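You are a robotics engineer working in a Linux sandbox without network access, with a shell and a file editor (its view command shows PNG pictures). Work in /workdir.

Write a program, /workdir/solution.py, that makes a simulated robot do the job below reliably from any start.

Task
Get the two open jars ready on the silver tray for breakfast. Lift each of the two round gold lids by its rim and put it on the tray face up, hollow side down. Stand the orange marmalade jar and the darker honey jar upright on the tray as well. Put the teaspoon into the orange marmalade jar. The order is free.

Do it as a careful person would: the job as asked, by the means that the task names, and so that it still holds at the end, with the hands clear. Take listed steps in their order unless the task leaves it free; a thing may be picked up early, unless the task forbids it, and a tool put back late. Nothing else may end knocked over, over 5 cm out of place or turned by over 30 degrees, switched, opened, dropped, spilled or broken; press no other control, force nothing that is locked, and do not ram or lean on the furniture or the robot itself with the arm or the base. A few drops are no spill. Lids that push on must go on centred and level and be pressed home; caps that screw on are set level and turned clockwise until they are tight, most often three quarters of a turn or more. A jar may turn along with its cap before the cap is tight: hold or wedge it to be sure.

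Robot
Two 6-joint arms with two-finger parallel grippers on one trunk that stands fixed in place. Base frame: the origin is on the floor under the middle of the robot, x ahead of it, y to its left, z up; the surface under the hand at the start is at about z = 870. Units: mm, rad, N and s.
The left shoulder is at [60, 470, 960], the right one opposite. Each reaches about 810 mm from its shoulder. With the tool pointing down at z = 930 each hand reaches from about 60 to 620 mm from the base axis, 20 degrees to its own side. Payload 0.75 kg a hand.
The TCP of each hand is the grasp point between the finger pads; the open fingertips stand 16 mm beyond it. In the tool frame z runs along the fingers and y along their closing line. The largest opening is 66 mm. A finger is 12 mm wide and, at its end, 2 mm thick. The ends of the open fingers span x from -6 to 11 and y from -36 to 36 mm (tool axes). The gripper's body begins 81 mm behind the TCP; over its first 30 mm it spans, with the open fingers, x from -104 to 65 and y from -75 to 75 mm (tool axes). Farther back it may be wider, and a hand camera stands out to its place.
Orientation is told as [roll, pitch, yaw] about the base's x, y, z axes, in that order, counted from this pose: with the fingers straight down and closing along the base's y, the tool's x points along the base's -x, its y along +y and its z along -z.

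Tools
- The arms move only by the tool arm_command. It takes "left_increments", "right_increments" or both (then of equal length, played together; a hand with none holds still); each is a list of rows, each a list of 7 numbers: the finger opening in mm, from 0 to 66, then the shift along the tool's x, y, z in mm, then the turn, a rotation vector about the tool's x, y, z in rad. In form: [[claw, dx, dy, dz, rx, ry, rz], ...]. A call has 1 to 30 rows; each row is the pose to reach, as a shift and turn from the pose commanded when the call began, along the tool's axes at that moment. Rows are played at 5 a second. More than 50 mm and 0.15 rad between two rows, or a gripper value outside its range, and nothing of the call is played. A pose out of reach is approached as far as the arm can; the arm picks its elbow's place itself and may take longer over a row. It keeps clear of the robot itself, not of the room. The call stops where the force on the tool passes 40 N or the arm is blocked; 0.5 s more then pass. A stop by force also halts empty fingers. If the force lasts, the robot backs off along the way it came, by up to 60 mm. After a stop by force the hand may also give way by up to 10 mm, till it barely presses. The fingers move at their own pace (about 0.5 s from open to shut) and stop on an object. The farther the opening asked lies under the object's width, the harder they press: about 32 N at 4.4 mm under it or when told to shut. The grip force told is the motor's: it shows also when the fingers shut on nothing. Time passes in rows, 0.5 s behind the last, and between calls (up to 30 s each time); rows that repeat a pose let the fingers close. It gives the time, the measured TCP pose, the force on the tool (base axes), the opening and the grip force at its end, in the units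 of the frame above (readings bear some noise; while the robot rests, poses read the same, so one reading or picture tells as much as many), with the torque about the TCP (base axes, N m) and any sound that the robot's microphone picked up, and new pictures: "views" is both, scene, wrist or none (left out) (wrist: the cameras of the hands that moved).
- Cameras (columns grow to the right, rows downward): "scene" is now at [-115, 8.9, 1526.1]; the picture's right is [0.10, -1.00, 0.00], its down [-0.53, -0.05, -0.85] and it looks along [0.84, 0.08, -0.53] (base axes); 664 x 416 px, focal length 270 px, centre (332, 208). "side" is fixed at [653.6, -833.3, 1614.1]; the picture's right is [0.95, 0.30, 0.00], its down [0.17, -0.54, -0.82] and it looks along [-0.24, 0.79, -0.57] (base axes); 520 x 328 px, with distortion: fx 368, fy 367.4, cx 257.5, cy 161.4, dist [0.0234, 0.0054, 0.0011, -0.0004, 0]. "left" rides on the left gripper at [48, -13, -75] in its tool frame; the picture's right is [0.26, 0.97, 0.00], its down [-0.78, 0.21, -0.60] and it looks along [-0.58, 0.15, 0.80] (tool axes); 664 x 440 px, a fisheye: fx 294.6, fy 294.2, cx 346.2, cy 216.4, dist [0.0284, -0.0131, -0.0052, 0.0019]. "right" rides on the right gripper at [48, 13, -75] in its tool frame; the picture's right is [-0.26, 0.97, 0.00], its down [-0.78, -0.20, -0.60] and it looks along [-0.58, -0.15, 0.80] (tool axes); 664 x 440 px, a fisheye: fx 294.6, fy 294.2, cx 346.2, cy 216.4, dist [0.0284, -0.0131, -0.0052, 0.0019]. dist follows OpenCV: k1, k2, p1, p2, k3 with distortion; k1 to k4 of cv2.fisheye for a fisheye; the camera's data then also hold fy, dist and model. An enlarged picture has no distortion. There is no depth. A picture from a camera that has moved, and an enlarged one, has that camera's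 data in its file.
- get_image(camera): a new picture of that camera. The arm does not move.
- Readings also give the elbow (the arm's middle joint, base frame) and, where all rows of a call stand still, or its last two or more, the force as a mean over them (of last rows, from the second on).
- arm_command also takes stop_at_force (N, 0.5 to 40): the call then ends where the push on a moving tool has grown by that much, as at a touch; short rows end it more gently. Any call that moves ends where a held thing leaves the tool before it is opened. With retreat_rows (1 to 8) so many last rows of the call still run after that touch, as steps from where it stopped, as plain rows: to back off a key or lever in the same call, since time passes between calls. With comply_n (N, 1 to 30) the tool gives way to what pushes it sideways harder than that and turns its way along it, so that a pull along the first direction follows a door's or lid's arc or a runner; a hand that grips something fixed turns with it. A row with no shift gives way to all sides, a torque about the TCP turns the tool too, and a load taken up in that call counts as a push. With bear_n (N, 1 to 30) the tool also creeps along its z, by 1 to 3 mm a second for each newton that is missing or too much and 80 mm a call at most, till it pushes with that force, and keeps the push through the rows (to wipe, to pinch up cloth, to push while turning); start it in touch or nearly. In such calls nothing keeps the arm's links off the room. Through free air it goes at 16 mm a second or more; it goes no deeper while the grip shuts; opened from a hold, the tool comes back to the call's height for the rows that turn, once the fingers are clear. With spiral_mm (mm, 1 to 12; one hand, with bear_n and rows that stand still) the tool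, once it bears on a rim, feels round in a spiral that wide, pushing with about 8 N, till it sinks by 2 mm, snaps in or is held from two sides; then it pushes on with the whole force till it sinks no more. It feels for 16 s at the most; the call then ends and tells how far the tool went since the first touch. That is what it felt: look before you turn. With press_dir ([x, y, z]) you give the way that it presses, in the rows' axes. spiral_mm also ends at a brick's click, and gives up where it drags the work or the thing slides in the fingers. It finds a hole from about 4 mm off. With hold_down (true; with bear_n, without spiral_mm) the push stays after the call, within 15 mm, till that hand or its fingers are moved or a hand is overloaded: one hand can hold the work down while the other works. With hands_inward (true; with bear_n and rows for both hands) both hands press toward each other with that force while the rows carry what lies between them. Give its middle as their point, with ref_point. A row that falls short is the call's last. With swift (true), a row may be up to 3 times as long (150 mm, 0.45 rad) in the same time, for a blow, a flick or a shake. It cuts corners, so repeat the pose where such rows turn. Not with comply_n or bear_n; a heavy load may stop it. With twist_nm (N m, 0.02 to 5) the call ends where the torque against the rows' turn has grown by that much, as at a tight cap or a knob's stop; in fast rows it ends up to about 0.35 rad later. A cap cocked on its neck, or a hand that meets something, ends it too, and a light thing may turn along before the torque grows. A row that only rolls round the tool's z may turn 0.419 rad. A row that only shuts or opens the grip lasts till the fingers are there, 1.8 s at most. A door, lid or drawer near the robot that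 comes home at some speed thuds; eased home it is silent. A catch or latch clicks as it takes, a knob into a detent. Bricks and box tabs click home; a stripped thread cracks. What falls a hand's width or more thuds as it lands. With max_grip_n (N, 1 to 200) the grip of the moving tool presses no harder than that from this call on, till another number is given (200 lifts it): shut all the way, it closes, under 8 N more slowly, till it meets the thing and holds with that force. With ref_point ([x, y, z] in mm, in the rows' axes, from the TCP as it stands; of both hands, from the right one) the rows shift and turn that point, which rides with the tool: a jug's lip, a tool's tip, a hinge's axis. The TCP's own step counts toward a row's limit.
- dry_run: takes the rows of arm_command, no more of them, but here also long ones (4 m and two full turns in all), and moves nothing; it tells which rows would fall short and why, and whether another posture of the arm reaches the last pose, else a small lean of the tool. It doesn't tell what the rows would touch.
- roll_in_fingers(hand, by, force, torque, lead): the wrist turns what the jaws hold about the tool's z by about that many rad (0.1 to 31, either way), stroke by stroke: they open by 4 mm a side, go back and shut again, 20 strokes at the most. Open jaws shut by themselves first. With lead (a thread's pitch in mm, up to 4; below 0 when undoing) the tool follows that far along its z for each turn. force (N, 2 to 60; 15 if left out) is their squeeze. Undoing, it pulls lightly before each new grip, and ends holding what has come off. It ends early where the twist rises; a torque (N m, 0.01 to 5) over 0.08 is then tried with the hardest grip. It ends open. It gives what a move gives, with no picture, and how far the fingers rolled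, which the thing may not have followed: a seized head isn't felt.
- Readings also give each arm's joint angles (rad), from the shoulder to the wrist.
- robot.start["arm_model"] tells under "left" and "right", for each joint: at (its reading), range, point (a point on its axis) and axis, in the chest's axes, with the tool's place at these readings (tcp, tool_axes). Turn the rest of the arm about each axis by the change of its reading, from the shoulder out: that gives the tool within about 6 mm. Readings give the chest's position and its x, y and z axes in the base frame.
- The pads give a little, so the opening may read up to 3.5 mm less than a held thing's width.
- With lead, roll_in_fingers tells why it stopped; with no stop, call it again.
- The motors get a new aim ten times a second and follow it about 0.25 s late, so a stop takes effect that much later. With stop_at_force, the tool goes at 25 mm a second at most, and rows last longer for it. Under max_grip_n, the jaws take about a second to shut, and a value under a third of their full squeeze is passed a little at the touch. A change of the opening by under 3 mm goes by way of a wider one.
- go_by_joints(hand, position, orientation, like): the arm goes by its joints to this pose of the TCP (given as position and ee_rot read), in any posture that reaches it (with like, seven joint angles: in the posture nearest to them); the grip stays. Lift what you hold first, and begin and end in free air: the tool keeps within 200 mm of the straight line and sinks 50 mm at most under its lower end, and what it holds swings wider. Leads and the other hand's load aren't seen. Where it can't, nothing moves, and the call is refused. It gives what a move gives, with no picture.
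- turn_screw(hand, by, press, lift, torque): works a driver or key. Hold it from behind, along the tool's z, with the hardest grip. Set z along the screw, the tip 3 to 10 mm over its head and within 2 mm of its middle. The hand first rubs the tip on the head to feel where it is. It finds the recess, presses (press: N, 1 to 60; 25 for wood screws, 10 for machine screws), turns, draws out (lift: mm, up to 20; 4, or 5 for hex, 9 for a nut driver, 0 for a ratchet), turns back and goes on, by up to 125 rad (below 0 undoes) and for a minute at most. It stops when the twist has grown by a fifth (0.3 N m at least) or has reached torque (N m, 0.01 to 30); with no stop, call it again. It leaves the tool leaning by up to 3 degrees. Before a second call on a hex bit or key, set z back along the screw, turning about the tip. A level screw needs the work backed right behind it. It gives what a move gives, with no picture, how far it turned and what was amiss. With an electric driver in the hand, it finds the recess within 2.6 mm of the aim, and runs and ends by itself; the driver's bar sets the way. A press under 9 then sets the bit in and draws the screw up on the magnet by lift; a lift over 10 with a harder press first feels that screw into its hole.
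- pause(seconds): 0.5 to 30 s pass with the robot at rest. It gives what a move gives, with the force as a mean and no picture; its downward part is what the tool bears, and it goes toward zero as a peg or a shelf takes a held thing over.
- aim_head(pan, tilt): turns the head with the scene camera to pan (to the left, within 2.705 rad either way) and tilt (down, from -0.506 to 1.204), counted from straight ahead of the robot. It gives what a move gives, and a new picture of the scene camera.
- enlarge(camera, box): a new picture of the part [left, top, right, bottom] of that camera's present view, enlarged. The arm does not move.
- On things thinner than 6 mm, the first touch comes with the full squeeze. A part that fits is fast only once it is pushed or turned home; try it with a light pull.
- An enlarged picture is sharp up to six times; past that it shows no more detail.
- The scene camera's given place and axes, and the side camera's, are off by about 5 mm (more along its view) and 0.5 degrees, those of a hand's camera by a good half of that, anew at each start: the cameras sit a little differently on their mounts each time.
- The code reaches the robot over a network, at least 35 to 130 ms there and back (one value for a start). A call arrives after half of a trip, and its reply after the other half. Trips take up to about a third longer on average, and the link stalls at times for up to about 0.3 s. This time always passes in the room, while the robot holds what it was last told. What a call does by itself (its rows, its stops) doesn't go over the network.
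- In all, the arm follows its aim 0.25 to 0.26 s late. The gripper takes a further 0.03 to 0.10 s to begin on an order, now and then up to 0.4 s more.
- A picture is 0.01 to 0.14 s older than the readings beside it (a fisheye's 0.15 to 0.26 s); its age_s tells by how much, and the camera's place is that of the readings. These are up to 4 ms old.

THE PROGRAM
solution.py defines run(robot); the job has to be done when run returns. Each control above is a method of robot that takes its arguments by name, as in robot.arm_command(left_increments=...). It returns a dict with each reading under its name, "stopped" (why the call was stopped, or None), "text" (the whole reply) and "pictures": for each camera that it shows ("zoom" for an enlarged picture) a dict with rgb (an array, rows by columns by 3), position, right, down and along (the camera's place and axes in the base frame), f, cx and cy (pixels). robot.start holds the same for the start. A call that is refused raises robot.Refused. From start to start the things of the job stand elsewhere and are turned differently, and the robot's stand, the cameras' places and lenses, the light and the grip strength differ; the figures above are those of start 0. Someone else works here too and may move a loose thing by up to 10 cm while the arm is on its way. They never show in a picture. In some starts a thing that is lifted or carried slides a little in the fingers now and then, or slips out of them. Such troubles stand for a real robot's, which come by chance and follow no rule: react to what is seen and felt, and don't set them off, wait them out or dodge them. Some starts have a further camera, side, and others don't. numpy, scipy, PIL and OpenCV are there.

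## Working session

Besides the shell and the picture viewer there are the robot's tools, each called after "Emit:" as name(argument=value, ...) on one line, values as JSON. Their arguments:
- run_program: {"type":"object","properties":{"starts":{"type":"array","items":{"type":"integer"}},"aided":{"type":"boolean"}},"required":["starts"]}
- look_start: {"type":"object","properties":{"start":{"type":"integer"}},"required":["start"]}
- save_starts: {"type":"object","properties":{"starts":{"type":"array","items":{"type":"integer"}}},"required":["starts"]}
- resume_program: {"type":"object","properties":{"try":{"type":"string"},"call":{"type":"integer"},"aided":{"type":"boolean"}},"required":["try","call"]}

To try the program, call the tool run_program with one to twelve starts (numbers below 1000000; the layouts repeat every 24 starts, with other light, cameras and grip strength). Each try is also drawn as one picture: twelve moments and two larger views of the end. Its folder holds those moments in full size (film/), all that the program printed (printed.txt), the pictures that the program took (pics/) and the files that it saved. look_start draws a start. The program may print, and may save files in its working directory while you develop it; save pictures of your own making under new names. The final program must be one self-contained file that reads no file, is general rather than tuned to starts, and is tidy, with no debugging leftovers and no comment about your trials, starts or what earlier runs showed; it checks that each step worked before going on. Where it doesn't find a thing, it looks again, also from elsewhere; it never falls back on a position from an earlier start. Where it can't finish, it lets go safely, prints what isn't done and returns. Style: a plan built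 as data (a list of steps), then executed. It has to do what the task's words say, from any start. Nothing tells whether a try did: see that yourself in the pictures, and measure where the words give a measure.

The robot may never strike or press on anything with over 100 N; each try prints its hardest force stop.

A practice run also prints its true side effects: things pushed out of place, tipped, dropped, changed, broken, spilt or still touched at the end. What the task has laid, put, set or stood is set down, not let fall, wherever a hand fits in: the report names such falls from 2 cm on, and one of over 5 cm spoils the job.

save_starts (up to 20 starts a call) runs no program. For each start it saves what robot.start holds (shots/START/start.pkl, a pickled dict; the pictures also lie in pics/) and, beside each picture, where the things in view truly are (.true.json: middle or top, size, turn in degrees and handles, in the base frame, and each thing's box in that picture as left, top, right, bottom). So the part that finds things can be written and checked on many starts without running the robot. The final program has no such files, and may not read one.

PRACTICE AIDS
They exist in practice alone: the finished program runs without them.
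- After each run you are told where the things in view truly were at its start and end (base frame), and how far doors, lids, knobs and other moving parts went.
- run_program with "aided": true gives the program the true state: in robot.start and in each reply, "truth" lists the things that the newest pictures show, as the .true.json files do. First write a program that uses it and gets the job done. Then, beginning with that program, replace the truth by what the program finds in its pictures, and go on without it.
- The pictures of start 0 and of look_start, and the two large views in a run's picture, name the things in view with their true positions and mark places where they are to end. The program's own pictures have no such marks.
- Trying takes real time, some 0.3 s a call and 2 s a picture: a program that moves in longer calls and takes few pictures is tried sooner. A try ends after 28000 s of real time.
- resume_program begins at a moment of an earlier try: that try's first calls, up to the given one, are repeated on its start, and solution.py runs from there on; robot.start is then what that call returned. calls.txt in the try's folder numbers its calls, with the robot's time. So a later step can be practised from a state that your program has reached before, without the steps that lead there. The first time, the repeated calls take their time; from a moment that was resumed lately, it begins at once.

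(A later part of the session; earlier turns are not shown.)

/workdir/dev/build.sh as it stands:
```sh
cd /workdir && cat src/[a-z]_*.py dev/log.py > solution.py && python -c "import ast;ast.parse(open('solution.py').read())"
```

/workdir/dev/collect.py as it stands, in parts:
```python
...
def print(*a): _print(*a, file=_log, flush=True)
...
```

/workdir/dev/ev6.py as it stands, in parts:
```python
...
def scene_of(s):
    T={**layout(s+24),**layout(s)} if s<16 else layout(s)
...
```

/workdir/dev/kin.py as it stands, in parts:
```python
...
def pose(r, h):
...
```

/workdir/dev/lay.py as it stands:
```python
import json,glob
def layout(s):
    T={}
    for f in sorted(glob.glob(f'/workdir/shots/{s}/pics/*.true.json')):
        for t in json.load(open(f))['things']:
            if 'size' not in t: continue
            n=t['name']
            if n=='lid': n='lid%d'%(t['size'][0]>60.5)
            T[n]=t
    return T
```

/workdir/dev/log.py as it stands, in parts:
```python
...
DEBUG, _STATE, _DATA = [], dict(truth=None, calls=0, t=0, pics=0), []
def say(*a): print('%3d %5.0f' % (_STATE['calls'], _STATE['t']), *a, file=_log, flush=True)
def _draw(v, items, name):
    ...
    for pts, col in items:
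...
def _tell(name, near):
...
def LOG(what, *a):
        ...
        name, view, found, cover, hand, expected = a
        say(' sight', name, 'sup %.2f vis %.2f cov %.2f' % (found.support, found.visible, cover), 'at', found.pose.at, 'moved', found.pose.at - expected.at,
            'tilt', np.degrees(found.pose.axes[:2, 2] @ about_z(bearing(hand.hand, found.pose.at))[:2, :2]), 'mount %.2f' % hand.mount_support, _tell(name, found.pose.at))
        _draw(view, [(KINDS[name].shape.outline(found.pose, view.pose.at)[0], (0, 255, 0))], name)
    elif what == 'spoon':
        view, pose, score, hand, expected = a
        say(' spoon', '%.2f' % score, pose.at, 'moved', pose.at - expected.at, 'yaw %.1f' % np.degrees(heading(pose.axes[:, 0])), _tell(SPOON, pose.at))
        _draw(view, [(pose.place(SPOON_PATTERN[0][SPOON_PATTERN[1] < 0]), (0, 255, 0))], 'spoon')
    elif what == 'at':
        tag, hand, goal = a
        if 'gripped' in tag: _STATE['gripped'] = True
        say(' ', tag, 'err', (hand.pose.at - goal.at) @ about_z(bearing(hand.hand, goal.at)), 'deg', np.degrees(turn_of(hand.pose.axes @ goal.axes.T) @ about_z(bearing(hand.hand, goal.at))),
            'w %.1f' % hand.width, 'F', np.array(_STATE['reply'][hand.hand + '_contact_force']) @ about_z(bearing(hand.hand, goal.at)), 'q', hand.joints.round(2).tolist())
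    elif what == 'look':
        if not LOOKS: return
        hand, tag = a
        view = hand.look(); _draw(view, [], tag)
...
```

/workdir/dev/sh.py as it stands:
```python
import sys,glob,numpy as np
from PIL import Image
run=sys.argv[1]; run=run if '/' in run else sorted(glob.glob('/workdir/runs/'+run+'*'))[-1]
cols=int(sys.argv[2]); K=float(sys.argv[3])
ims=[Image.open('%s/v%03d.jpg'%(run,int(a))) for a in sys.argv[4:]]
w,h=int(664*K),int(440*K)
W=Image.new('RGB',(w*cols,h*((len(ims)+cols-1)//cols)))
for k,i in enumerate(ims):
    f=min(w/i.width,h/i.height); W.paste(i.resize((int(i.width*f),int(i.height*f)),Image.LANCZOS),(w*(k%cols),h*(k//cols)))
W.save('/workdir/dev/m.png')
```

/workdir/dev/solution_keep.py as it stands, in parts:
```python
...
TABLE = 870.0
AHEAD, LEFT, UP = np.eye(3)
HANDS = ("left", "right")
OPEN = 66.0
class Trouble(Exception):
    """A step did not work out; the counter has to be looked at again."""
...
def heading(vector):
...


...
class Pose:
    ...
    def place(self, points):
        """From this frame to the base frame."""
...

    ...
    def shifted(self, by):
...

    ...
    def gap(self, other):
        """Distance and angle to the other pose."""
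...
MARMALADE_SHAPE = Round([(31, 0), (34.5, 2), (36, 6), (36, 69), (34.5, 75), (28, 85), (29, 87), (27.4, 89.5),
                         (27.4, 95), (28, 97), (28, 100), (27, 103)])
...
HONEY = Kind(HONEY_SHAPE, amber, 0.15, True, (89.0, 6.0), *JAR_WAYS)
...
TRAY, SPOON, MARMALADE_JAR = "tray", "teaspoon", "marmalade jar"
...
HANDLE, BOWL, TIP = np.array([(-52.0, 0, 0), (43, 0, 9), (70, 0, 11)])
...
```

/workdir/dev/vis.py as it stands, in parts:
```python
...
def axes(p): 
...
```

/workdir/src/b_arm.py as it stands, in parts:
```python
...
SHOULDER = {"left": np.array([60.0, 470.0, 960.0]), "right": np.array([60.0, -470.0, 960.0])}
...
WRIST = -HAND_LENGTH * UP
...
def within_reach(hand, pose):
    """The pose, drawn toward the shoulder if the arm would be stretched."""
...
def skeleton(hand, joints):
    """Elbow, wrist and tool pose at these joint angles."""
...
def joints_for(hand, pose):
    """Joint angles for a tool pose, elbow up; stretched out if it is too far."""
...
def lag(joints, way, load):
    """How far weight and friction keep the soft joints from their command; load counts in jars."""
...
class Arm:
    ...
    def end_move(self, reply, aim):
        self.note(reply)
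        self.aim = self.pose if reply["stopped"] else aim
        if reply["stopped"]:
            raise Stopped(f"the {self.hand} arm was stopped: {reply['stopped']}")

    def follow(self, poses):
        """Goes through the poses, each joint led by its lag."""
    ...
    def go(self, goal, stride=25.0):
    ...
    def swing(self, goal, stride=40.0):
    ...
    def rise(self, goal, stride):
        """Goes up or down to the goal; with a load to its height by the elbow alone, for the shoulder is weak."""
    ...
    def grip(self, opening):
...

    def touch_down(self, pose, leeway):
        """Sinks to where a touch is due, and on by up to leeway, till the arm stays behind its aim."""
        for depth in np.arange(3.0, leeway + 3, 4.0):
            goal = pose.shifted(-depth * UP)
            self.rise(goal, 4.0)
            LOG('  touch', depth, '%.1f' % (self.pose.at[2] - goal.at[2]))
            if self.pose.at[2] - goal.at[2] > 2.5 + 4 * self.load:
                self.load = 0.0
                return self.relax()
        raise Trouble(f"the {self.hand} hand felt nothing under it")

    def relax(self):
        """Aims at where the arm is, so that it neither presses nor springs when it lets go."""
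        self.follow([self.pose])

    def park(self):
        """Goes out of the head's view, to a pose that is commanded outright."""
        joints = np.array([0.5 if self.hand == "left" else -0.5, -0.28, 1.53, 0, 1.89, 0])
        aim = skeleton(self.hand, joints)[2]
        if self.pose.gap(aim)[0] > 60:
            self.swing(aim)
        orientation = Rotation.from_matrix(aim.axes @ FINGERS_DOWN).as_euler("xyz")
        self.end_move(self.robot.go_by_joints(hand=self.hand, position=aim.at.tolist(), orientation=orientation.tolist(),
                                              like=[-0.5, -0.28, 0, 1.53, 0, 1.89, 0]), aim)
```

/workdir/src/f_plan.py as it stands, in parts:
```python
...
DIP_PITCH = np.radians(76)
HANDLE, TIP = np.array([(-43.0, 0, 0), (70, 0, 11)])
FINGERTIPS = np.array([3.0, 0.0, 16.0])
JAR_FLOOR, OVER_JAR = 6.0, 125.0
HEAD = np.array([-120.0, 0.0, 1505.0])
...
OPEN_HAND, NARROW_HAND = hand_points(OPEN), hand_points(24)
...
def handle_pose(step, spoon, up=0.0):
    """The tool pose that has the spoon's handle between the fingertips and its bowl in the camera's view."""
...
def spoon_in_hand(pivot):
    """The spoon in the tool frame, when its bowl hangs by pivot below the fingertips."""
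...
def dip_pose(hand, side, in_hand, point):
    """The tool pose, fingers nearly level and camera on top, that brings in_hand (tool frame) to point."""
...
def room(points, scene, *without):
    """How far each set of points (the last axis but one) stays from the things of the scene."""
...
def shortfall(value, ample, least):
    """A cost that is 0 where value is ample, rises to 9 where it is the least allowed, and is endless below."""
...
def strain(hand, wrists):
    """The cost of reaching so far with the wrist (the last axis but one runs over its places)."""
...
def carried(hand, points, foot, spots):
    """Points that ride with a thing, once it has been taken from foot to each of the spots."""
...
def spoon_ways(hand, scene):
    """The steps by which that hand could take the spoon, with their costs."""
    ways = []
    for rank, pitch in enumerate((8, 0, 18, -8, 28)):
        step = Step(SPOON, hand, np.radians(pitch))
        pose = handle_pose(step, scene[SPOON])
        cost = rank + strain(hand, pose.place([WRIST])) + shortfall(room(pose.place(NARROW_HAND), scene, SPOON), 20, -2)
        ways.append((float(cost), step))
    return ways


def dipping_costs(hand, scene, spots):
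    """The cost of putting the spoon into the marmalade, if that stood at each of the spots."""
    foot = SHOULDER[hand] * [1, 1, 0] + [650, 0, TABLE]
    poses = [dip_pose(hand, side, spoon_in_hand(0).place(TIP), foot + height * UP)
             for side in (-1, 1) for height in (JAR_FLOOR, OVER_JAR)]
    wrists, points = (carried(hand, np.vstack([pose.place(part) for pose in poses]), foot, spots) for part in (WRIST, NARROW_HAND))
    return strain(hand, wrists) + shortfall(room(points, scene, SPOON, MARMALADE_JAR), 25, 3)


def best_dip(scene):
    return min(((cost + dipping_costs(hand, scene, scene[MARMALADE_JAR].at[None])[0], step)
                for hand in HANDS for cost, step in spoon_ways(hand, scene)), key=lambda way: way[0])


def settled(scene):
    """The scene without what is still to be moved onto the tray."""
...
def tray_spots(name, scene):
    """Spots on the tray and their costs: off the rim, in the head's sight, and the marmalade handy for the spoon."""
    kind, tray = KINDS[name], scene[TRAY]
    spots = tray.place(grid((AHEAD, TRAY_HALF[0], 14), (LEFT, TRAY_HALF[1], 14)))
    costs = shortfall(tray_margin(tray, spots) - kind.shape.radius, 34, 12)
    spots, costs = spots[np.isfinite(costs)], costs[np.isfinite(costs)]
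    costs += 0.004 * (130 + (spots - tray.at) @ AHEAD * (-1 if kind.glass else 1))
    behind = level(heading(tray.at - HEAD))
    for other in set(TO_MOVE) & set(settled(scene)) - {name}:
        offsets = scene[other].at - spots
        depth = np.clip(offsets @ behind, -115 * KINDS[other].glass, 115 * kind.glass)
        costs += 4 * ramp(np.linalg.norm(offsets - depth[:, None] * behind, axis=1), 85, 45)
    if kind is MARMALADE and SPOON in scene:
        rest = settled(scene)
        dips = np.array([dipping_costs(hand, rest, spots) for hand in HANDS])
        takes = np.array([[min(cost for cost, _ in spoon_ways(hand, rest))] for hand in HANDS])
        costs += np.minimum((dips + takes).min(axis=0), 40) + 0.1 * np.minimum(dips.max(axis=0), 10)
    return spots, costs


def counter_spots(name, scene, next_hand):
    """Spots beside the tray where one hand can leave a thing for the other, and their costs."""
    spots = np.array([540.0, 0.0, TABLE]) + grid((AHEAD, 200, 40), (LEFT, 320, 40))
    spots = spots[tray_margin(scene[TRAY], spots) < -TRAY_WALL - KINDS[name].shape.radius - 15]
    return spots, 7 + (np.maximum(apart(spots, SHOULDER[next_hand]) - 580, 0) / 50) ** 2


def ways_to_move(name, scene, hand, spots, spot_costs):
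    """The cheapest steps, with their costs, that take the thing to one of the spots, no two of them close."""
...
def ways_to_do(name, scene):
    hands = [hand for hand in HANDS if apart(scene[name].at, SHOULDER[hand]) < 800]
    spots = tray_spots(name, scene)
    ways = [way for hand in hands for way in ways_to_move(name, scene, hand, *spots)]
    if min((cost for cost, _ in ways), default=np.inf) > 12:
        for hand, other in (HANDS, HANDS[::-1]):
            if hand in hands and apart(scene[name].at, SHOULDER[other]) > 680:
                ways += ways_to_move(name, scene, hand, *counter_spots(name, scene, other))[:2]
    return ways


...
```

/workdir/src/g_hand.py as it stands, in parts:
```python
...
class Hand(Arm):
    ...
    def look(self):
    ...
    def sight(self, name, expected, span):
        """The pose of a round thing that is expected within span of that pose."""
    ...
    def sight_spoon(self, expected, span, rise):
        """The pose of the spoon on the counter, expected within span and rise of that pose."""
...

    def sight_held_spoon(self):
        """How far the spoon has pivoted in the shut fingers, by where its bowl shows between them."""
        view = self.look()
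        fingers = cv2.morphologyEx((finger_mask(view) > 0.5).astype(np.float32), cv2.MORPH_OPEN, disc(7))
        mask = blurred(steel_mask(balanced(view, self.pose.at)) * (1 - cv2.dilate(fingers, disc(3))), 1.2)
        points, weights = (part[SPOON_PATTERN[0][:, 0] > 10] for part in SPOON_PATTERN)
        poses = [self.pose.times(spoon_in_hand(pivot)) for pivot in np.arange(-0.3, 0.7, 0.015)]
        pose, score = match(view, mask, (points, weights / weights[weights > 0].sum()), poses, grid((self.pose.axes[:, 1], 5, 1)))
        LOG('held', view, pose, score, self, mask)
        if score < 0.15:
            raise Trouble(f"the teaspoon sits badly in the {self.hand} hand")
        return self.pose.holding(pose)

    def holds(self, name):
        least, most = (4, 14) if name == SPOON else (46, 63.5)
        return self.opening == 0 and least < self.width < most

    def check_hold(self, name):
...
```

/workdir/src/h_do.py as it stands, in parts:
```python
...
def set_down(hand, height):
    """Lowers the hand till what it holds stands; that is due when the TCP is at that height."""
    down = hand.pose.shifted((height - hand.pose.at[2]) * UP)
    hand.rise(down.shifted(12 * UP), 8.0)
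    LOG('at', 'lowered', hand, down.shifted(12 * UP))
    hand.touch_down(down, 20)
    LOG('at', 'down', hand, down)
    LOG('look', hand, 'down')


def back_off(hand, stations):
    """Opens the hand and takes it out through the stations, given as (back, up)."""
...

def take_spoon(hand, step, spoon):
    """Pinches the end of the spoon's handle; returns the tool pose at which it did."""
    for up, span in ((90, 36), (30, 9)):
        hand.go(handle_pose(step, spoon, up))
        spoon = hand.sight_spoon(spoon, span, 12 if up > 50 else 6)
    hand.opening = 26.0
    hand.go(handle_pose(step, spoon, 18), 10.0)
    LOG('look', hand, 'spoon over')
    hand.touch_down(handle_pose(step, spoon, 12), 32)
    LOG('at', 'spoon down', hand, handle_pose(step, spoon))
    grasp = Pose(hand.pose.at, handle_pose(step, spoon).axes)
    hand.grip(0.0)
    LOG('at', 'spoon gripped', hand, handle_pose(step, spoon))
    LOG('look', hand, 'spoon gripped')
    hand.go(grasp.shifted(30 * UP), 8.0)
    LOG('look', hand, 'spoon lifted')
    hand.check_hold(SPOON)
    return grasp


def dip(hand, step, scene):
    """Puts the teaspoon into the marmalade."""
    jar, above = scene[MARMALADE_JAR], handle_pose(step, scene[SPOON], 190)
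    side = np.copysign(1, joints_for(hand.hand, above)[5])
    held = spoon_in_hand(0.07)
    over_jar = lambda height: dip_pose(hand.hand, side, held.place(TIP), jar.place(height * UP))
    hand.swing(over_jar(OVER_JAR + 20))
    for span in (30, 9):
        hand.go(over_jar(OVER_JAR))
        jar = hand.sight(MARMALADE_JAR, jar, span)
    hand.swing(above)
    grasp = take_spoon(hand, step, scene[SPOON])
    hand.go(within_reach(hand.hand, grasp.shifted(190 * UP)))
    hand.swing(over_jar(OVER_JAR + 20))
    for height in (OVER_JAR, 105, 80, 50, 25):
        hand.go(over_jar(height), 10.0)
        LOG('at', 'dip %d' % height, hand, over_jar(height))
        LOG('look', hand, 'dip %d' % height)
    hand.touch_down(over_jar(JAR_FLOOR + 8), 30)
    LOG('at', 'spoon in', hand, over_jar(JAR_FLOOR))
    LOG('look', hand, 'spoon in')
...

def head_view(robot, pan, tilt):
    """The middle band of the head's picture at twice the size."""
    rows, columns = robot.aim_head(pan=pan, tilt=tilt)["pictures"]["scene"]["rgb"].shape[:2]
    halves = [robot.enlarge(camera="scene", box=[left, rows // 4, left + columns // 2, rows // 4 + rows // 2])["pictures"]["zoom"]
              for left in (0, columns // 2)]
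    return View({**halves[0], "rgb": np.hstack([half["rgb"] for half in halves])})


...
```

View /workdir/dev/m.png

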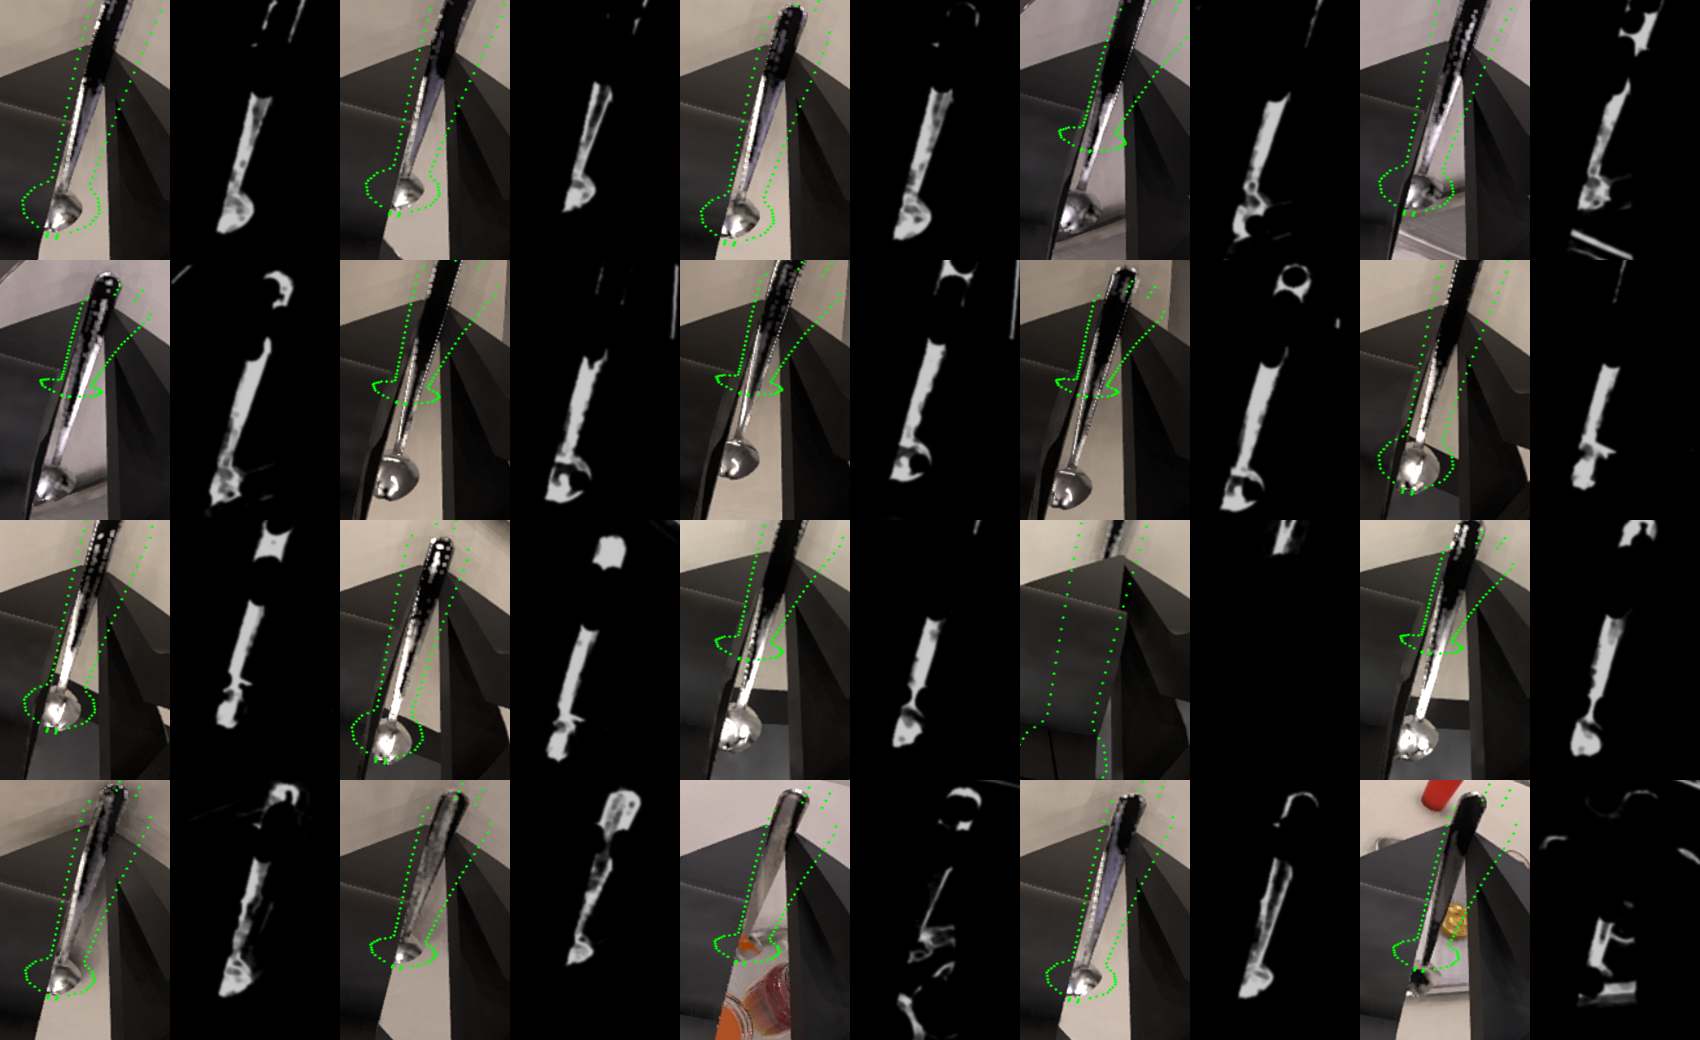

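```bash
cd /workdir && python - <<'E'
p='/workdir/src/b_arm.py'; s=open(p).read()
old=s[s.index('    def touch_down(self'):s.index('    def relax(self')]
s=s.replace(old,'''    def touch_down(self, pose, leeway):
        """Sinks from that pose, by up to leeway, till the arm follows no further."""
        heights = [np.inf, self.pose.at[2]]
        for depth in np.arange(4.0, leeway + 1, 4.0):
            try:
                self.rise(pose.shifted(-depth * UP), 4.0)
            except Stopped:
                break
            heights.append(self.pose.at[2])
            if heights[-3] - heights[-1] < 2.5:
                break
        else:
            raise Trouble(f"the {self.hand} hand felt nothing under it")
        LOG('  touch', np.array(heights[1:]) - pose.at[2])
        self.load = 0.0
        self.follow([self.pose])

''')
old=s[s.index('    def relax(self'):s.index('    def park(self')]
s=s.replace(old,'''    def relax(self):
        """Aims at where the arm is, so that it neither presses nor springs when it lets go."""
        self.follow([self.pose])

''').replace('''        self.load = 0.0
        self.follow([self.pose])
''','''        self.load = 0.0
        self.relax()
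''')
open(p,'w').write(s)

p='/workdir/src/g_hand.py'; s=open(p).read()
old=s[s.index('    def sight_held_spoon(self'):s.index('    def holds(self')]
s=s.replace(old,'''    def sight_held_spoon(self, empty):
        """The spoon in the tool frame; empty is the view from the same pose without it."""
        view = self.look()
        LOG('pair', empty, view, self)
        return spoon_in_hand(0.05)

''')
open(p,'w').write(s)

p='/workdir/src/f_plan.py'; s=open(p).read()
s=s.replace("JAR_FLOOR, OVER_JAR = 6.0, 125.0","JAR_FLOOR, OVER_JAR = 6.0, 140.0")
s=s.replace("""    for rank, pitch in enumerate((8, 0, 18, -8, 28)):""","""    for rank, pitch in ((0, 0), (2, 8), (3, -8), (8, 16)):""")
s=s.replace("HANDLE, TIP = np.array([(-43.0, 0, 0), (70, 0, 11)])","HANDLE, NECK, BOWL, TIP = np.array([(-43.0, 0, 0), (20, 0, 9), (43, 0, 9), (70, 0, 11)])")
open(p,'w').write(s)

p='/workdir/src/h_do.py'; s=open(p).read()
s=s.replace("""    hand.rise(down.shifted(12 * UP), 8.0)
    LOG('at', 'lowered', hand, down.shifted(12 * UP))
    hand.touch_down(down, 20)
""","""    hand.rise(down.shifted(12 * UP), 8.0)
    hand.touch_down(down.shifted(12 * UP), 40)
""")
old=s[s.index('def take_spoon('):s.index('def head_view(')]
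s=s.replace(old,'''def take_spoon(hand, step, spoon):
    """Pinches the spoon's handle with the fingertips on the counter; returns the tool pose at which it did."""
    for up, span in ((90, 36), (30, 9)):
        hand.go(handle_pose(step, spoon, up))
        spoon = hand.sight_spoon(spoon, span, 12 if up > 50 else 6)
    hand.opening = 24.0
    hand.go(handle_pose(step, spoon, 14), 10.0)
    hand.touch_down(handle_pose(step, spoon, 14), 40)
    grasp = Pose(hand.pose.at, handle_pose(step, spoon).axes)
    hand.grip(0.0)
    LOG('at', 'spoon gripped', hand, handle_pose(step, spoon))
    hand.go(grasp.shifted(30 * UP), 8.0)
    LOG('look', hand, 'spoon lifted')
    hand.check_hold(SPOON)
    return grasp


def lower_spoon(hand, side, held, jar):
    """Takes the spoon down the middle of the jar till its tip is about to touch the floor."""
    mouth = MARMALADE_SHAPE.height
    for point, height in ((TIP, mouth + 8), (BOWL, mouth), (NECK, JAR_FLOOR + 3 + (TIP - NECK)[0])):
        goal = dip_pose(hand.hand, side, held.place(point), jar.place(height * UP))
        hand.go(goal, 10.0)
        LOG('at', 'dip', hand, goal)
        LOG('look', hand, 'dip')
        hand.check_hold(SPOON)
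        if hand.pose.gap(goal)[0] > 12:
            raise Trouble("the teaspoon does not go into the jar")


def dip(hand, step, scene):
    """Puts the teaspoon into the marmalade. The hand first looks at the jar from where it will hold the spoon."""
    jar, above = scene[MARMALADE_JAR], handle_pose(step, scene[SPOON], 190)
    side = np.copysign(1, joints_for(hand.hand, above)[5])
    for span in (36, 9):
        lookout = dip_pose(hand.hand, side, spoon_in_hand(step.pitch).place(TIP), jar.place(OVER_JAR * UP))
        hand.swing(lookout)
        jar = hand.sight(MARMALADE_JAR, jar, span)
    hand.grip(7.5)
    empty = hand.look()
    hand.opening = OPEN
    hand.swing(above)
    try:
        grasp = take_spoon(hand, step, scene[SPOON])
        hand.go(within_reach(hand.hand, grasp.shifted(190 * UP)))
        hand.swing(lookout)
        try:
            lower_spoon(hand, side, hand.sight_held_spoon(empty), jar)
        except Trouble:
            if hand.holds(SPOON):
                hand.go(lookout, 10.0)
                hand.swing(within_reach(hand.hand, grasp.shifted(190 * UP)))
                hand.go(grasp.shifted(8 * UP), 15.0)
                hand.touch_down(grasp.shifted(8 * UP), 24)
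            raise
    finally:
        level_hand = hand.pose.axes[2, 2] > -0.7
        back_off(hand, ((45, 15), (70, 70), (80, 140)) if level_hand else ((0, 20), (0, 190)))
        LOG('look', hand, 'spoon left')


''')
open(p,'w').write(s)

p='/workdir/dev/log.py'; s=open(p).read()
s=s.replace("    elif what == 'at':","""    elif what == 'pair':
        empty, view, hand = a
        pickle.dump(dict(a=empty.rgb.astype(np.uint8), b=view.rgb.astype(np.uint8), cam=(view.focal, view.middle, view.dist), pa=(empty.pose.at, empty.pose.axes), pb=(view.pose.at, view.pose.axes), tool=(hand.pose.at, hand.pose.axes), hand=hand.hand, truth=dict(_STATE['all'])), open('p%03d.pkl' % _STATE['calls'], 'wb'))
        _draw(view, [], 'pair'); say('  pair', _tell(SPOON, hand.pose.at))
    elif what == 'at':""")
open(p,'w').write(s)
E
sh dev/build.sh
```

```text
(no output)
```

Emit:
resume_program(try="015_start0", call=110, aided=true)

```text
start 0: the program ran to its end; ended at 253 s after 46 calls; force stops 0; side effects: none; picture: runs/020_start0/film.png
truly, at the start (base frame, mm): lid middle [470.0, 356.0, 877.0], turned -180.0 degrees; baking tray middle [560.0, 96.0, 879.0], turned -90.0 degrees; lid middle [470.0, -164.0, 877.0], turned -180.0 degrees; honey jar middle [660.0, -283.0, 918.0], turned -17.0 degrees; orange marmalade jar middle [702.0, 359.0, 921.0], turned 30.0 degrees; teaspoon middle [361.0, 286.0, 877.0], turned -111.0 degrees; hob power key middle [399.0, -775.0, 874.0], slid to -0.0 (shut 0.0, open 2.0)
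truly, at the end (base frame, mm): lid middle [539.0, 168.0, 881.0], turned 167.0 degrees; baking tray middle [560.0, 96.0, 879.0], turned -90.0 degrees; lid middle [526.0, 15.0, 881.0], turned -171.0 degrees; honey jar middle [602.0, -16.0, 922.0], turned 1.0 degrees; orange marmalade jar middle [596.0, 86.0, 925.0], turned 6.0 degrees; teaspoon middle [603.0, 90.0, 943.0], turned 157.0 degrees; hob power key middle [399.0, -775.0, 874.0], slid to -0.0 (shut 0.0, open 2.0); hob minus key middle [399.0, -815.0, 874.0], slid to -0.0 (shut 0.0, open 2.0); hob plus key middle [399.0, -855.0, 874.0], slid to -0.0 (shut 0.0, open 2.0); hob one zone key middle [399.0, -915.0, 874.0], slid to -0.0 (shut 0.0, open 2.0)
truly, parts that move: hob power key slides from 0 (shut) to 2 (open) mm: -0 at the start, -0 to -0 on the way, -0 at the end; hob minus key slides from 0 (shut) to 2 (open) mm: -0 at the start, -0 to -0 on the way, -0 at the end; hob plus key slides from 0 (shut) to 2 (open) mm: -0 at the start, -0 to -0 on the way, -0 at the end; hob one zone key slides from 0 (shut) to 2 (open) mm: -0 at the start, -0 to -0 on the way, -0 at the end; island upper wide drawer slides from 0 (shut) to 430 (open) mm: 0 at the start, 0 to 0 on the way, 0 at the end
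```

```bash
cd /workdir && cut -c1-220 runs/020_start0/log.txt; ls runs/020_start0/v*.jpg | sed 's/.*v0*//;s/.jpg//' | tr '\n' ' ' > /tmp/l; python dev/sh.py 020 3 0.75 $(cat /tmp/l | cut -d' ' -f2,5-)
```

```text
  5   179 scene tra [560.  96.][0. 0.] cup [857. 151.] tea [361. 286.][0. 0.] mar [596.  86.][0. 0.] hon [602. -16.][0. 0.] fir [539. 168.][0. 0.] sec [526.  15.][0. 0.]
  5   179 STEP teaspoon left 0 0.0 0.0 None
  8   191  sight marmalade jar sup 0.83 vis 1.00 cov 0.82 at [594.8  99.6 867.3] moved [-1.2 13.6 -2.7] tilt [ 4.1 -4. ] mount 1.00 true [596.0, 86.0] foot [874.0, 977.0] tilt 0 yaw 6.0
 10   193  sight marmalade jar sup 0.81 vis 1.00 cov 0.82 at [593.9  99.4 866.1] moved [-0.9 -0.2 -1.2] tilt [ 4.6 -4.3] mount 1.00 true [596.0, 86.0] foot [874.0, 977.0] tilt 0 yaw 6.0
 15   203  spoon 0.78 [359. 297. 868.] moved [-2. 11. -2.] yaw -112.7 true [361.0, 286.0] foot [870.0, 884.0] tilt 0 yaw -111.0
 17   205  spoon 0.75 [359. 291. 864.] moved [ 0. -6. -4.] yaw -113.6 true [361.0, 286.0] foot [870.0, 884.0] tilt 0 yaw -111.0
 22   212   touch [ 0.8 -3.5 -7.6 -7.8 -7.9]
 24   214   spoon gripped err [ 1.6 -0.4  6.4] deg [ 0.3 -0.8  0.2] w 7.5 F [-1.8 -0.1 -1.3] q [-0.43, 0.11, 2.04, -0.01, 0.98, 1.55]
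 26   216   look spoon lifted true [359.0, 286.0] foot [899.0, 914.0] tilt 0 yaw -112.0
 29   225   pair true [621.0, 88.0] foot [1012.0, 1155.0] tilt 80 yaw -160.0
 30   226   dip err [ 0.1  0.1 -0.3] deg [0.1 0.  0.1] w 7.5 F [22.8 -0.   0.9] q [-0.59, 0.47, 1.33, -0.0, 0.02, 2.97]
 31   226   look dip true [617.0, 95.0] foot [983.0, 1126.0] tilt 80 yaw -161.0
 32   229   dip err [ 0.1 -0.3  0.9] deg [0.2 0.1 0.1] w 7.5 F [2.7 0.8 5.8] q [-0.6, 0.47, 1.44, -0.0, -0.09, 2.97]
 33   229   look dip true [609.0, 96.0] foot [950.0, 1093.0] tilt 80 yaw -161.0
 34   232   dip err [ 0.9 -0.9  0.4] deg [-0.1  0.  -0.1] w 7.5 F [-0.3 -0.6  4.8] q [-0.6, 0.55, 1.55, 0.0, -0.28, 2.97]
 35   232   look dip true [602.0, 99.0] foot [883.0, 1026.0] tilt 80 yaw -161.0
 40   239   look spoon left true [603.0, 90.0] foot [875.0, 1012.0] tilt 71 yaw 157.0
 46   253 scene tra [560.  96.][0. 0.] cup [857. 151.] tea [603.  90.][0. 0.] mar [596.  86.][0. 0.] hon [602. -16.][0. 0.] fir [539. 168.][0. 0.] sec [526.  15.][0. 0.]
```

View /workdir/dev/m.png

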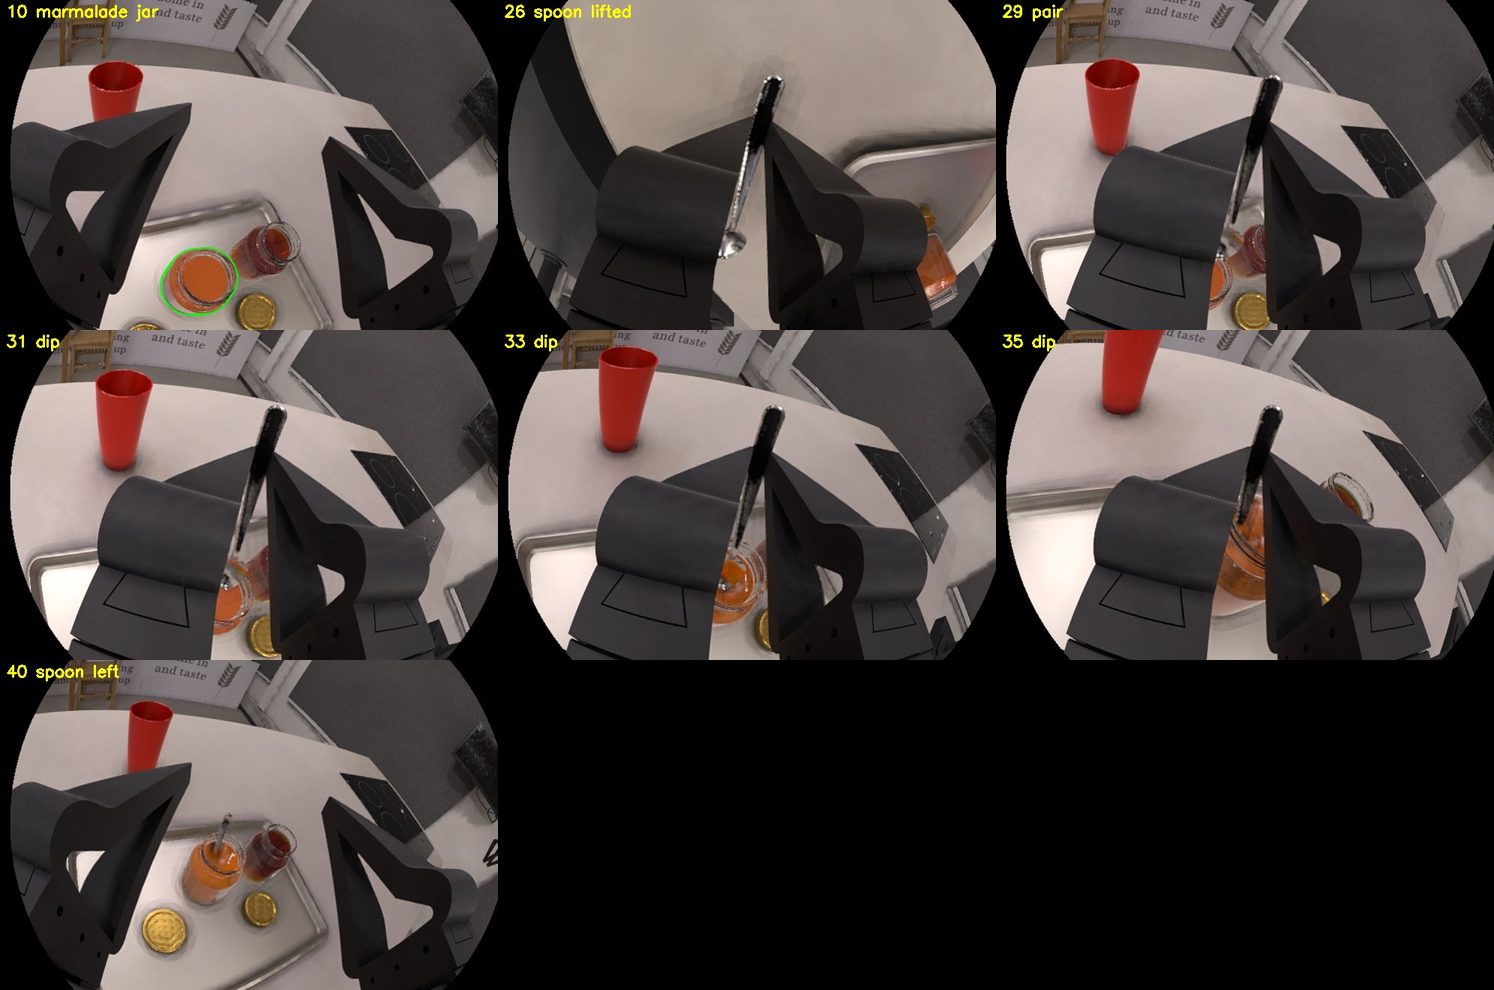

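```bash
cd /workdir && cat > dev/t8.py <<'E'
__name__='x'
exec(open('dev/ev6.py').read())
for s in (12,):
    sc=scene_of(s); print({k:v.at[:2] for k,v in sc.items()}, np.degrees(heading(sc[SPOON].axes[:,0])),np.degrees(heading(sc[TRAY].axes[:,0])))
    for h in HANDS: print(h,[(round(c,1),round(np.degrees(st.pitch))) for c,st in spoon_ways(h,sc)],[(round(c,1),round(np.degrees(st.pitch))) for c,st in spoon_ways(h,settled(sc))])
    sp,c=tray_spots(MARMALADE_JAR,sc)
    for h in HANDS:
        d=dipping_costs(h,settled(sc),sp); print(h,np.isfinite(d).sum(),len(d),d.min())
        print([(round(c,1),st.spot[:2],round(np.degrees(st.pitch))) for c,st in ways_to_move(MARMALADE_JAR,sc,h,sp,c)])
for s in range(24):
    sc=scene_of(s); print(s,sc[SPOON].at[:2],round(np.degrees(heading(sc[SPOON].axes[:,0]))),[(h,[round(c,1) for c,st in spoon_ways(h,settled(sc))]) for h in HANDS])
E
python dev/t8.py
```

```text
{'tray': array([ 594., -372.]), 'teaspoon': array([ 286., -182.]), 'marmalade jar': array([ 695., -158.]), 'honey jar': array([ 704., -616.]), 'first lid': array([ 470., -118.]), 'second lid': array([ 470., -638.]), 'cup': array([ 850., -317.])} 91.0 -1.0
left [(inf, 0), (inf, 8), (inf, -8), (inf, 16)] [(inf, 0), (inf, 8), (inf, -8), (inf, 16)]
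right [(0.0, 0), (2.0, 8), (3.0, -8), (8.0, 16)] [(0.0, 0), (2.0, 8), (3.0, -8), (8.0, 16)]
left 0 195 inf
[]
right 195 195 0.0
[(np.float64(11.6), array([ 692.7, -331.7]), 65), (np.float64(11.7), array([ 691.7, -387.7]), 65), (np.float64(11.8), array([ 636.7, -330.7]), 65), (np.float64(11.9), array([ 635.7, -386.7]), 65)]
0 [361. 286.] -111 [('left', [0.0, 2.0, 3.0, 8.0]), ('right', [inf, inf, inf, inf])]
1 [325.  20.] -54 [('left', [0.0, 2.0, 3.0, 8.0]), ('right', [6.7, inf, 6.4, inf])]
2 [316.  86.] 72 [('left', [0.0, 2.0, 3.0, 8.0]), ('right', [5.9, 2.8, inf, 8.0])]
3 [ 310. -279.] 61 [('left', [inf, inf, inf, inf]), ('right', [0.0, 2.0, 3.0, 8.0])]
4 [340.  93.] -159 [('left', [0.0, 2.0, 3.0, 8.0]), ('right', [inf, inf, inf, inf])]
5 [327. -49.] 44 [('left', [inf, inf, inf, inf]), ('right', [0.0, 2.0, 3.0, 8.0])]
6 [340.  38.] 170 [('left', [0.8, 6.1, 3.0, inf]), ('right', [inf, inf, 11.8, inf])]
7 [318. 116.] 47 [('left', [0.0, 2.0, 3.0, 8.0]), ('right', [inf, 8.3, inf, 9.1])]
8 [366. 151.] -89 [('left', [0.0, 2.0, 3.0, 8.0]), ('right', [inf, inf, inf, inf])]
9 [359. 206.] -91 [('left', [0.0, 2.0, 3.0, 8.0]), ('right', [inf, inf, inf, inf])]
10 [321. 130.] 21 [('left', [0.0, 2.0, 3.0, 8.0]), ('right', [inf, inf, inf, inf])]
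11 [348.  69.] 50 [('left', [0.0, 2.0, 3.0, 8.0]), ('right', [5.8, 2.8, inf, 8.0])]
12 [ 286. -182.] 91 [('left', [inf, inf, inf, inf]), ('right', [0.0, 2.0, 3.0, 8.0])]
13 [389. 226.] -112 [('left', [0.0, 2.0, 3.0, 8.0]), ('right', [inf, inf, inf, inf])]
14 [324. 110.] -96 [('left', [0.0, 2.0, 3.0, 8.0]), ('right', [inf, inf, inf, inf])]
15 [339. 337.] 58 [('left', [0.0, 2.0, 3.0, 8.0]), ('right', [inf, inf, inf, inf])]
16 [397. 328.] -106 [('left', [0.0, 2.0, 3.0, 8.0]), ('right', [inf, inf, inf, inf])]
17 [332. -14.] 24 [('left', [2.0, 4.0, 5.2, 10.1]), ('right', [0.0, 2.0, 3.0, 8.0])]
18 [328. 232.] 17 [('left', [0.0, 2.0, 3.0, 8.0]), ('right', [inf, inf, inf, inf])]
19 [344.  84.] -86 [('left', [0.0, 2.0, 3.0, 8.0]), ('right', [inf, inf, inf, inf])]
20 [345. 365.] 63 [('left', [0.0, 2.0, 3.0, 8.0]), ('right', [inf, inf, inf, inf])]
21 [405.  68.] 115 [('left', [6.2, inf, 4.4, inf]), ('right', [inf, inf, inf, inf])]
22 [357.  38.] -55 [('left', [0.0, 2.0, 3.0, 8.0]), ('right', [inf, inf, inf, inf])]
23 [338. 113.] -152 [('left', [0.0, 2.0, 3.0, 8.0]), ('right', [inf, inf, inf, inf])]
```

```bash
cd /workdir && grep -E "^(9[1-9]|10[0-3]) " runs/019_start4/joints.txt; grep -E "^(9[0-9]) " runs/019_start6/joints.txt; python dev/sh.py runs/019_start4 2 0.75 96 102
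```

```text
91 l n 4 q  -894   499  1304    -3  1336  1882 | lag     0     0     1     0     0     0 | z 925.7 F [1.2 0.4 0.4]
92 l n 4 q  -895   455  1210    -2  1453  1882 | lag     0    25    11     1    -6    -1 | z 975.3 F [ 0.7 -0.6 -8.3]
93 l n 6 q  -759   568  1006   461  1612  1717 | lag    -4   -13     8   -10    -4    -3 | z 988.5 F [-23.9  -1.1  -6.1]
95 l n 5 q  -754   627  1087   430  1489  1762 | lag    -3    -5   -15     1    11    -7 | z 934.3 F [4.5 0.1 7.1]
97 l n 6 q  -754   629  1146   418  1426  1779 | lag     1    -9    -7     2     2    -3 | z 916.1 F [6.  0.8 5.8]
98 l n 9 q  -758   631  1164   411  1401  1786 | lag     0   -14    -5     1    -2    -3 | z 909.1 F [5.2 0.6 5.3]
99 l n 2 q  -760   630  1152   415  1405  1782 | lag    -1    26    -6     3     4    -3 | z 913.1 F [-1.3  0.3 -5.2]
100 l n 4 q  -760   629  1152   416  1404  1783 | lag    -2    25    -6     4     3    -3 | z 913.6 F [-2.1 -0.  -6.1]
101 l n 9 q  -759   623   991   460  1573  1731 | lag     0    -6    -5     4     2     0 | z 964.7 F [-23.9  -0.2  -6.1]
103 l n11 q  -761   634  1105   429  1453  1762 | lag     3   -18     5     3    -6    -5 | z 925.3 F [-1.8  0.5  4.1]
90 l n 6 q  -856   758   719   404  1847  2137 | lag     0    11     6   -12     1     8 | z 974.0 F [-24.6  -0.7  -5.9]
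92 l n 7 q  -874   991   528   421  1785  2070 | lag     6    15    -4    -1    11     6 | z 899.3 F [-27.9   0.8  -2.5]
94 l n 4 q  -869  1087   378   432  1844  2091 | lag     0     2    22    -1    -9     0 | z 887.4 F [-26.7  -1.4  -1.6]
95 l n 5 q  -870  1080   400   424  1822  2101 | lag     4    51   -24     7    15    -4 | z 885.1 F [27.9  1.   2.1]
96 l n 2 q  -870  1084   368   425  1839  2101 | lag     0    36   -26     1    16     0 | z 891.4 F [-19.1  -0.5  -2.5]
97 l n 4 q  -870  1083   370   421  1839  2103 | lag     0    35   -24    -3    16     3 | z 891.5 F [-6.2 -0.2 -0.1]
98 l n 9 q  -871  1072   315   468  1966  2061 | lag     0    17    68   -30   -30    26 | z 917.5 F [-1.3 -0.3 -6.4]
```

View /workdir/dev/m.png

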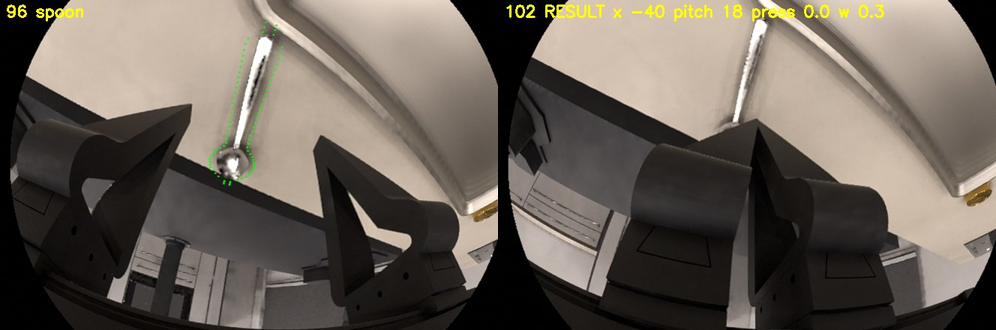

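```bash
cd /workdir && python - <<'E'
p='/workdir/src/b_arm.py'; s=open(p).read()
s=s.replace('''        self.aim = self.pose if reply["stopped"] else aim
        if reply["stopped"]:
''','''        self.aim = aim
        if reply["stopped"]:
            self.aim = skeleton(self.hand, self.joints - lag(self.joints, 0, self.load))[2]
''')
open(p,'w').write(s)
p='/workdir/src/f_plan.py'; s=open(p).read()
old=s[s.index('def dipping_costs'):s.index('def best_dip')]
s=s.replace(old,'''def dipping_points(hand, part, spots):
    """Where these points of the hand get to as it puts the spoon into a jar at each of the spots."""
    foot = SHOULDER[hand] * [1, 1, 0] + [650, 0, TABLE]
    poses = [dip_pose(hand, side, spoon_in_hand(0).place(TIP), foot + height * UP)
             for side in (-1, 1) for height in (JAR_FLOOR, OVER_JAR)]
    return carried(hand, np.vstack([pose.place(part) for pose in poses]), foot, spots)


def dipping_costs(hand, scene, spots):
    gap = room(dipping_points(hand, OPEN_HAND, spots), scene, SPOON, MARMALADE_JAR)
    return strain(hand, dipping_points(hand, WRIST, spots)) + shortfall(gap, 25, 3)


''')
s=s.replace('''+ 0.1 * np.minimum(dips.max(axis=0), 10)
''','''+ 0.1 * np.minimum(dips.max(axis=0), 10)
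    elif kind is HONEY and SPOON in scene and MARMALADE_JAR in settled(scene):
        points = dipping_points(best_dip(settled(scene))[1].hand, OPEN_HAND, scene[MARMALADE_JAR].at[None])
        costs += np.minimum(shortfall(room(points - (spots - tray.at)[:, None], {name: tray}), 25, 3), 40)
''')
s=s.replace("- kind.shape.radius, 34, 12)","- kind.shape.radius, 30, 10)")
s=s.replace("return spots, 7 + (np","return spots, 11 + (np")
s=s.replace("default=np.inf) > 12:","default=np.inf) > 15:")
open(p,'w').write(s)
E
python dev/ev6.py | cut -c1-200
```

```text
0 7.6s 5 mar 0.0+0.7 m40 | sec 0.0+3.2 m33 | fir 0.0+1.5 m33 | hon 0.0+1.1 m31 | dip 0.0
1 7.6s 5 sec 0.0+0.8 m61 | mar 0.0+0.8 m40 | fir 0.0+2.6 m33 | hon 0.0+2.7 m27 | dip 0.0
2 10.2s 6 hon 0.0+0.9 m41 | sec 0.0+0.6 m61 | fir 0.0+8.0 m33 | mar 0.0+2.7 m-110 | mar 0.0+4.5 m26 | dip 7.9
3 12.8s 6 fir 0.7+0.5 m37 | sec 0.4+0.5 m47 | hon 6.2+0.5 m27 | mar 0.0+0.6 m-117 | mar 0.1+0.7 m40 | dip 0.0
4 7.0s 5 hon 0.0+0.9 m31 | fir 0.0+0.6 m61 | sec 0.0+1.4 m33 | mar 0.0+3.2 m26 | dip 5.8
5 8.7s 5 mar 0.0+1.1 m68 | hon 0.0+0.8 m31 | sec 0.0+1.4 m33 | fir 0.0+5.4 m23 | dip 2.0
6 7.9s 6 hon 0.0+0.7 m31 | mar 0.0+0.9 m29 | sec 2.9+1.2 m33 | fir 0.0+0.9 m-154 | fir 0.0+1.4 m61 | dip 6.1
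7 9.1s 5 sec 0.0+0.6 m61 | mar 0.1+1.2 m68 | fir 0.0+1.3 m33 | hon 7.9+2.2 m27 | dip 8.1
8 6.8s 6 mar 0.0+0.7 m40 | sec 4.5+0.5 m37 | fir 0.3+1.3 m33 | hon 0.0+0.7 m-137 | hon 0.0+2.3 m83 | dip 2.8
9 5.5s 5 mar 0.0+0.8 m68 | hon 0.0+0.7 m31 | sec 0.0+1.6 m33 | fir 0.0+2.1 m33 | dip 2.8
10 7.2s 5 mar 0.0+0.7 m40 | sec 0.0+3.6 m33 | fir 1.3+1.9 m33 | hon 0.0+3.3 m31 | dip 0.0
11 8.2s 5 mar 0.0+0.9 m68 | sec 0.0+0.6 m61 | hon 0.0+0.8 m27 | fir 0.0+7.1 m19 | dip 3.3
12 8.6s 5 fir 0.0+0.6 m47 | mar 9.2+0.5 m29 | sec 0.0+0.9 m61 | hon 0.0+0.9 m27 | dip 2.8
13 8.0s 6 mar 0.0+1.0 m54 | hon 0.0+0.9 m26 | fir 0.1+1.3 m33 | sec 0.0+0.6 m-140 | sec 0.0+3.5 m33 | dip 2.8
14 7.5s 5 mar 0.0+0.9 m40 | sec 0.0+1.6 m61 | fir 0.0+1.8 m33 | hon 0.0+2.8 m27 | dip 0.0
15 8.5s 6 mar 0.0+0.6 m40 | sec 2.4+0.5 m37 | fir 0.3+1.3 m33 | hon 0.0+0.9 m-137 | hon 0.0+2.4 m41 | dip 2.8
16 6.7s 6 hon 1.9+3.0 m31 | mar 0.0+1.0 m40 | fir 0.2+0.6 m61 | sec 0.0+0.5 m-140 | sec 0.0+1.9 m33 | dip 2.8
17 8.3s 6 hon 0.0+0.5 m31 | mar 0.0+1.1 m44 | sec 0.0+1.2 m33 | fir 0.0+0.5 m-146 | fir 0.3+1.5 m33 | dip 2.9
18 5.3s 5 mar 0.0+0.6 m40 | sec 0.0+5.0 m33 | fir 0.1+1.5 m33 | hon 0.0+6.0 m31 | dip 0.5
19 6.8s 5 fir 0.0+0.8 m61 | sec 0.0+4.5 m33 | hon 0.0+6.8 m27 | mar 0.0+0.6 m26 | dip 4.9
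20 9.1s 5 fir 0.0+0.7 m61 | sec 0.0+3.7 m33 | hon 0.0+3.1 m27 | mar 0.0+1.3 m30 | dip 1.7
21 7.5s 5 mar 0.0+1.0 m54 | sec 0.0+2.3 m33 | hon 0.2+1.2 m31 | fir 0.0+1.3 m33 | dip 7.2
22 6.5s 5 mar 0.0+0.8 m40 | sec 0.0+3.3 m33 | fir 0.0+1.3 m33 | hon 0.0+0.8 m31 | dip 2.8
23 11.2s 5 sec 0.0+0.6 m61 | fir 0.8+7.1 m33 | hon 0.0+1.0 m41 | mar 0.0+5.9 m26 | dip 13.7
```

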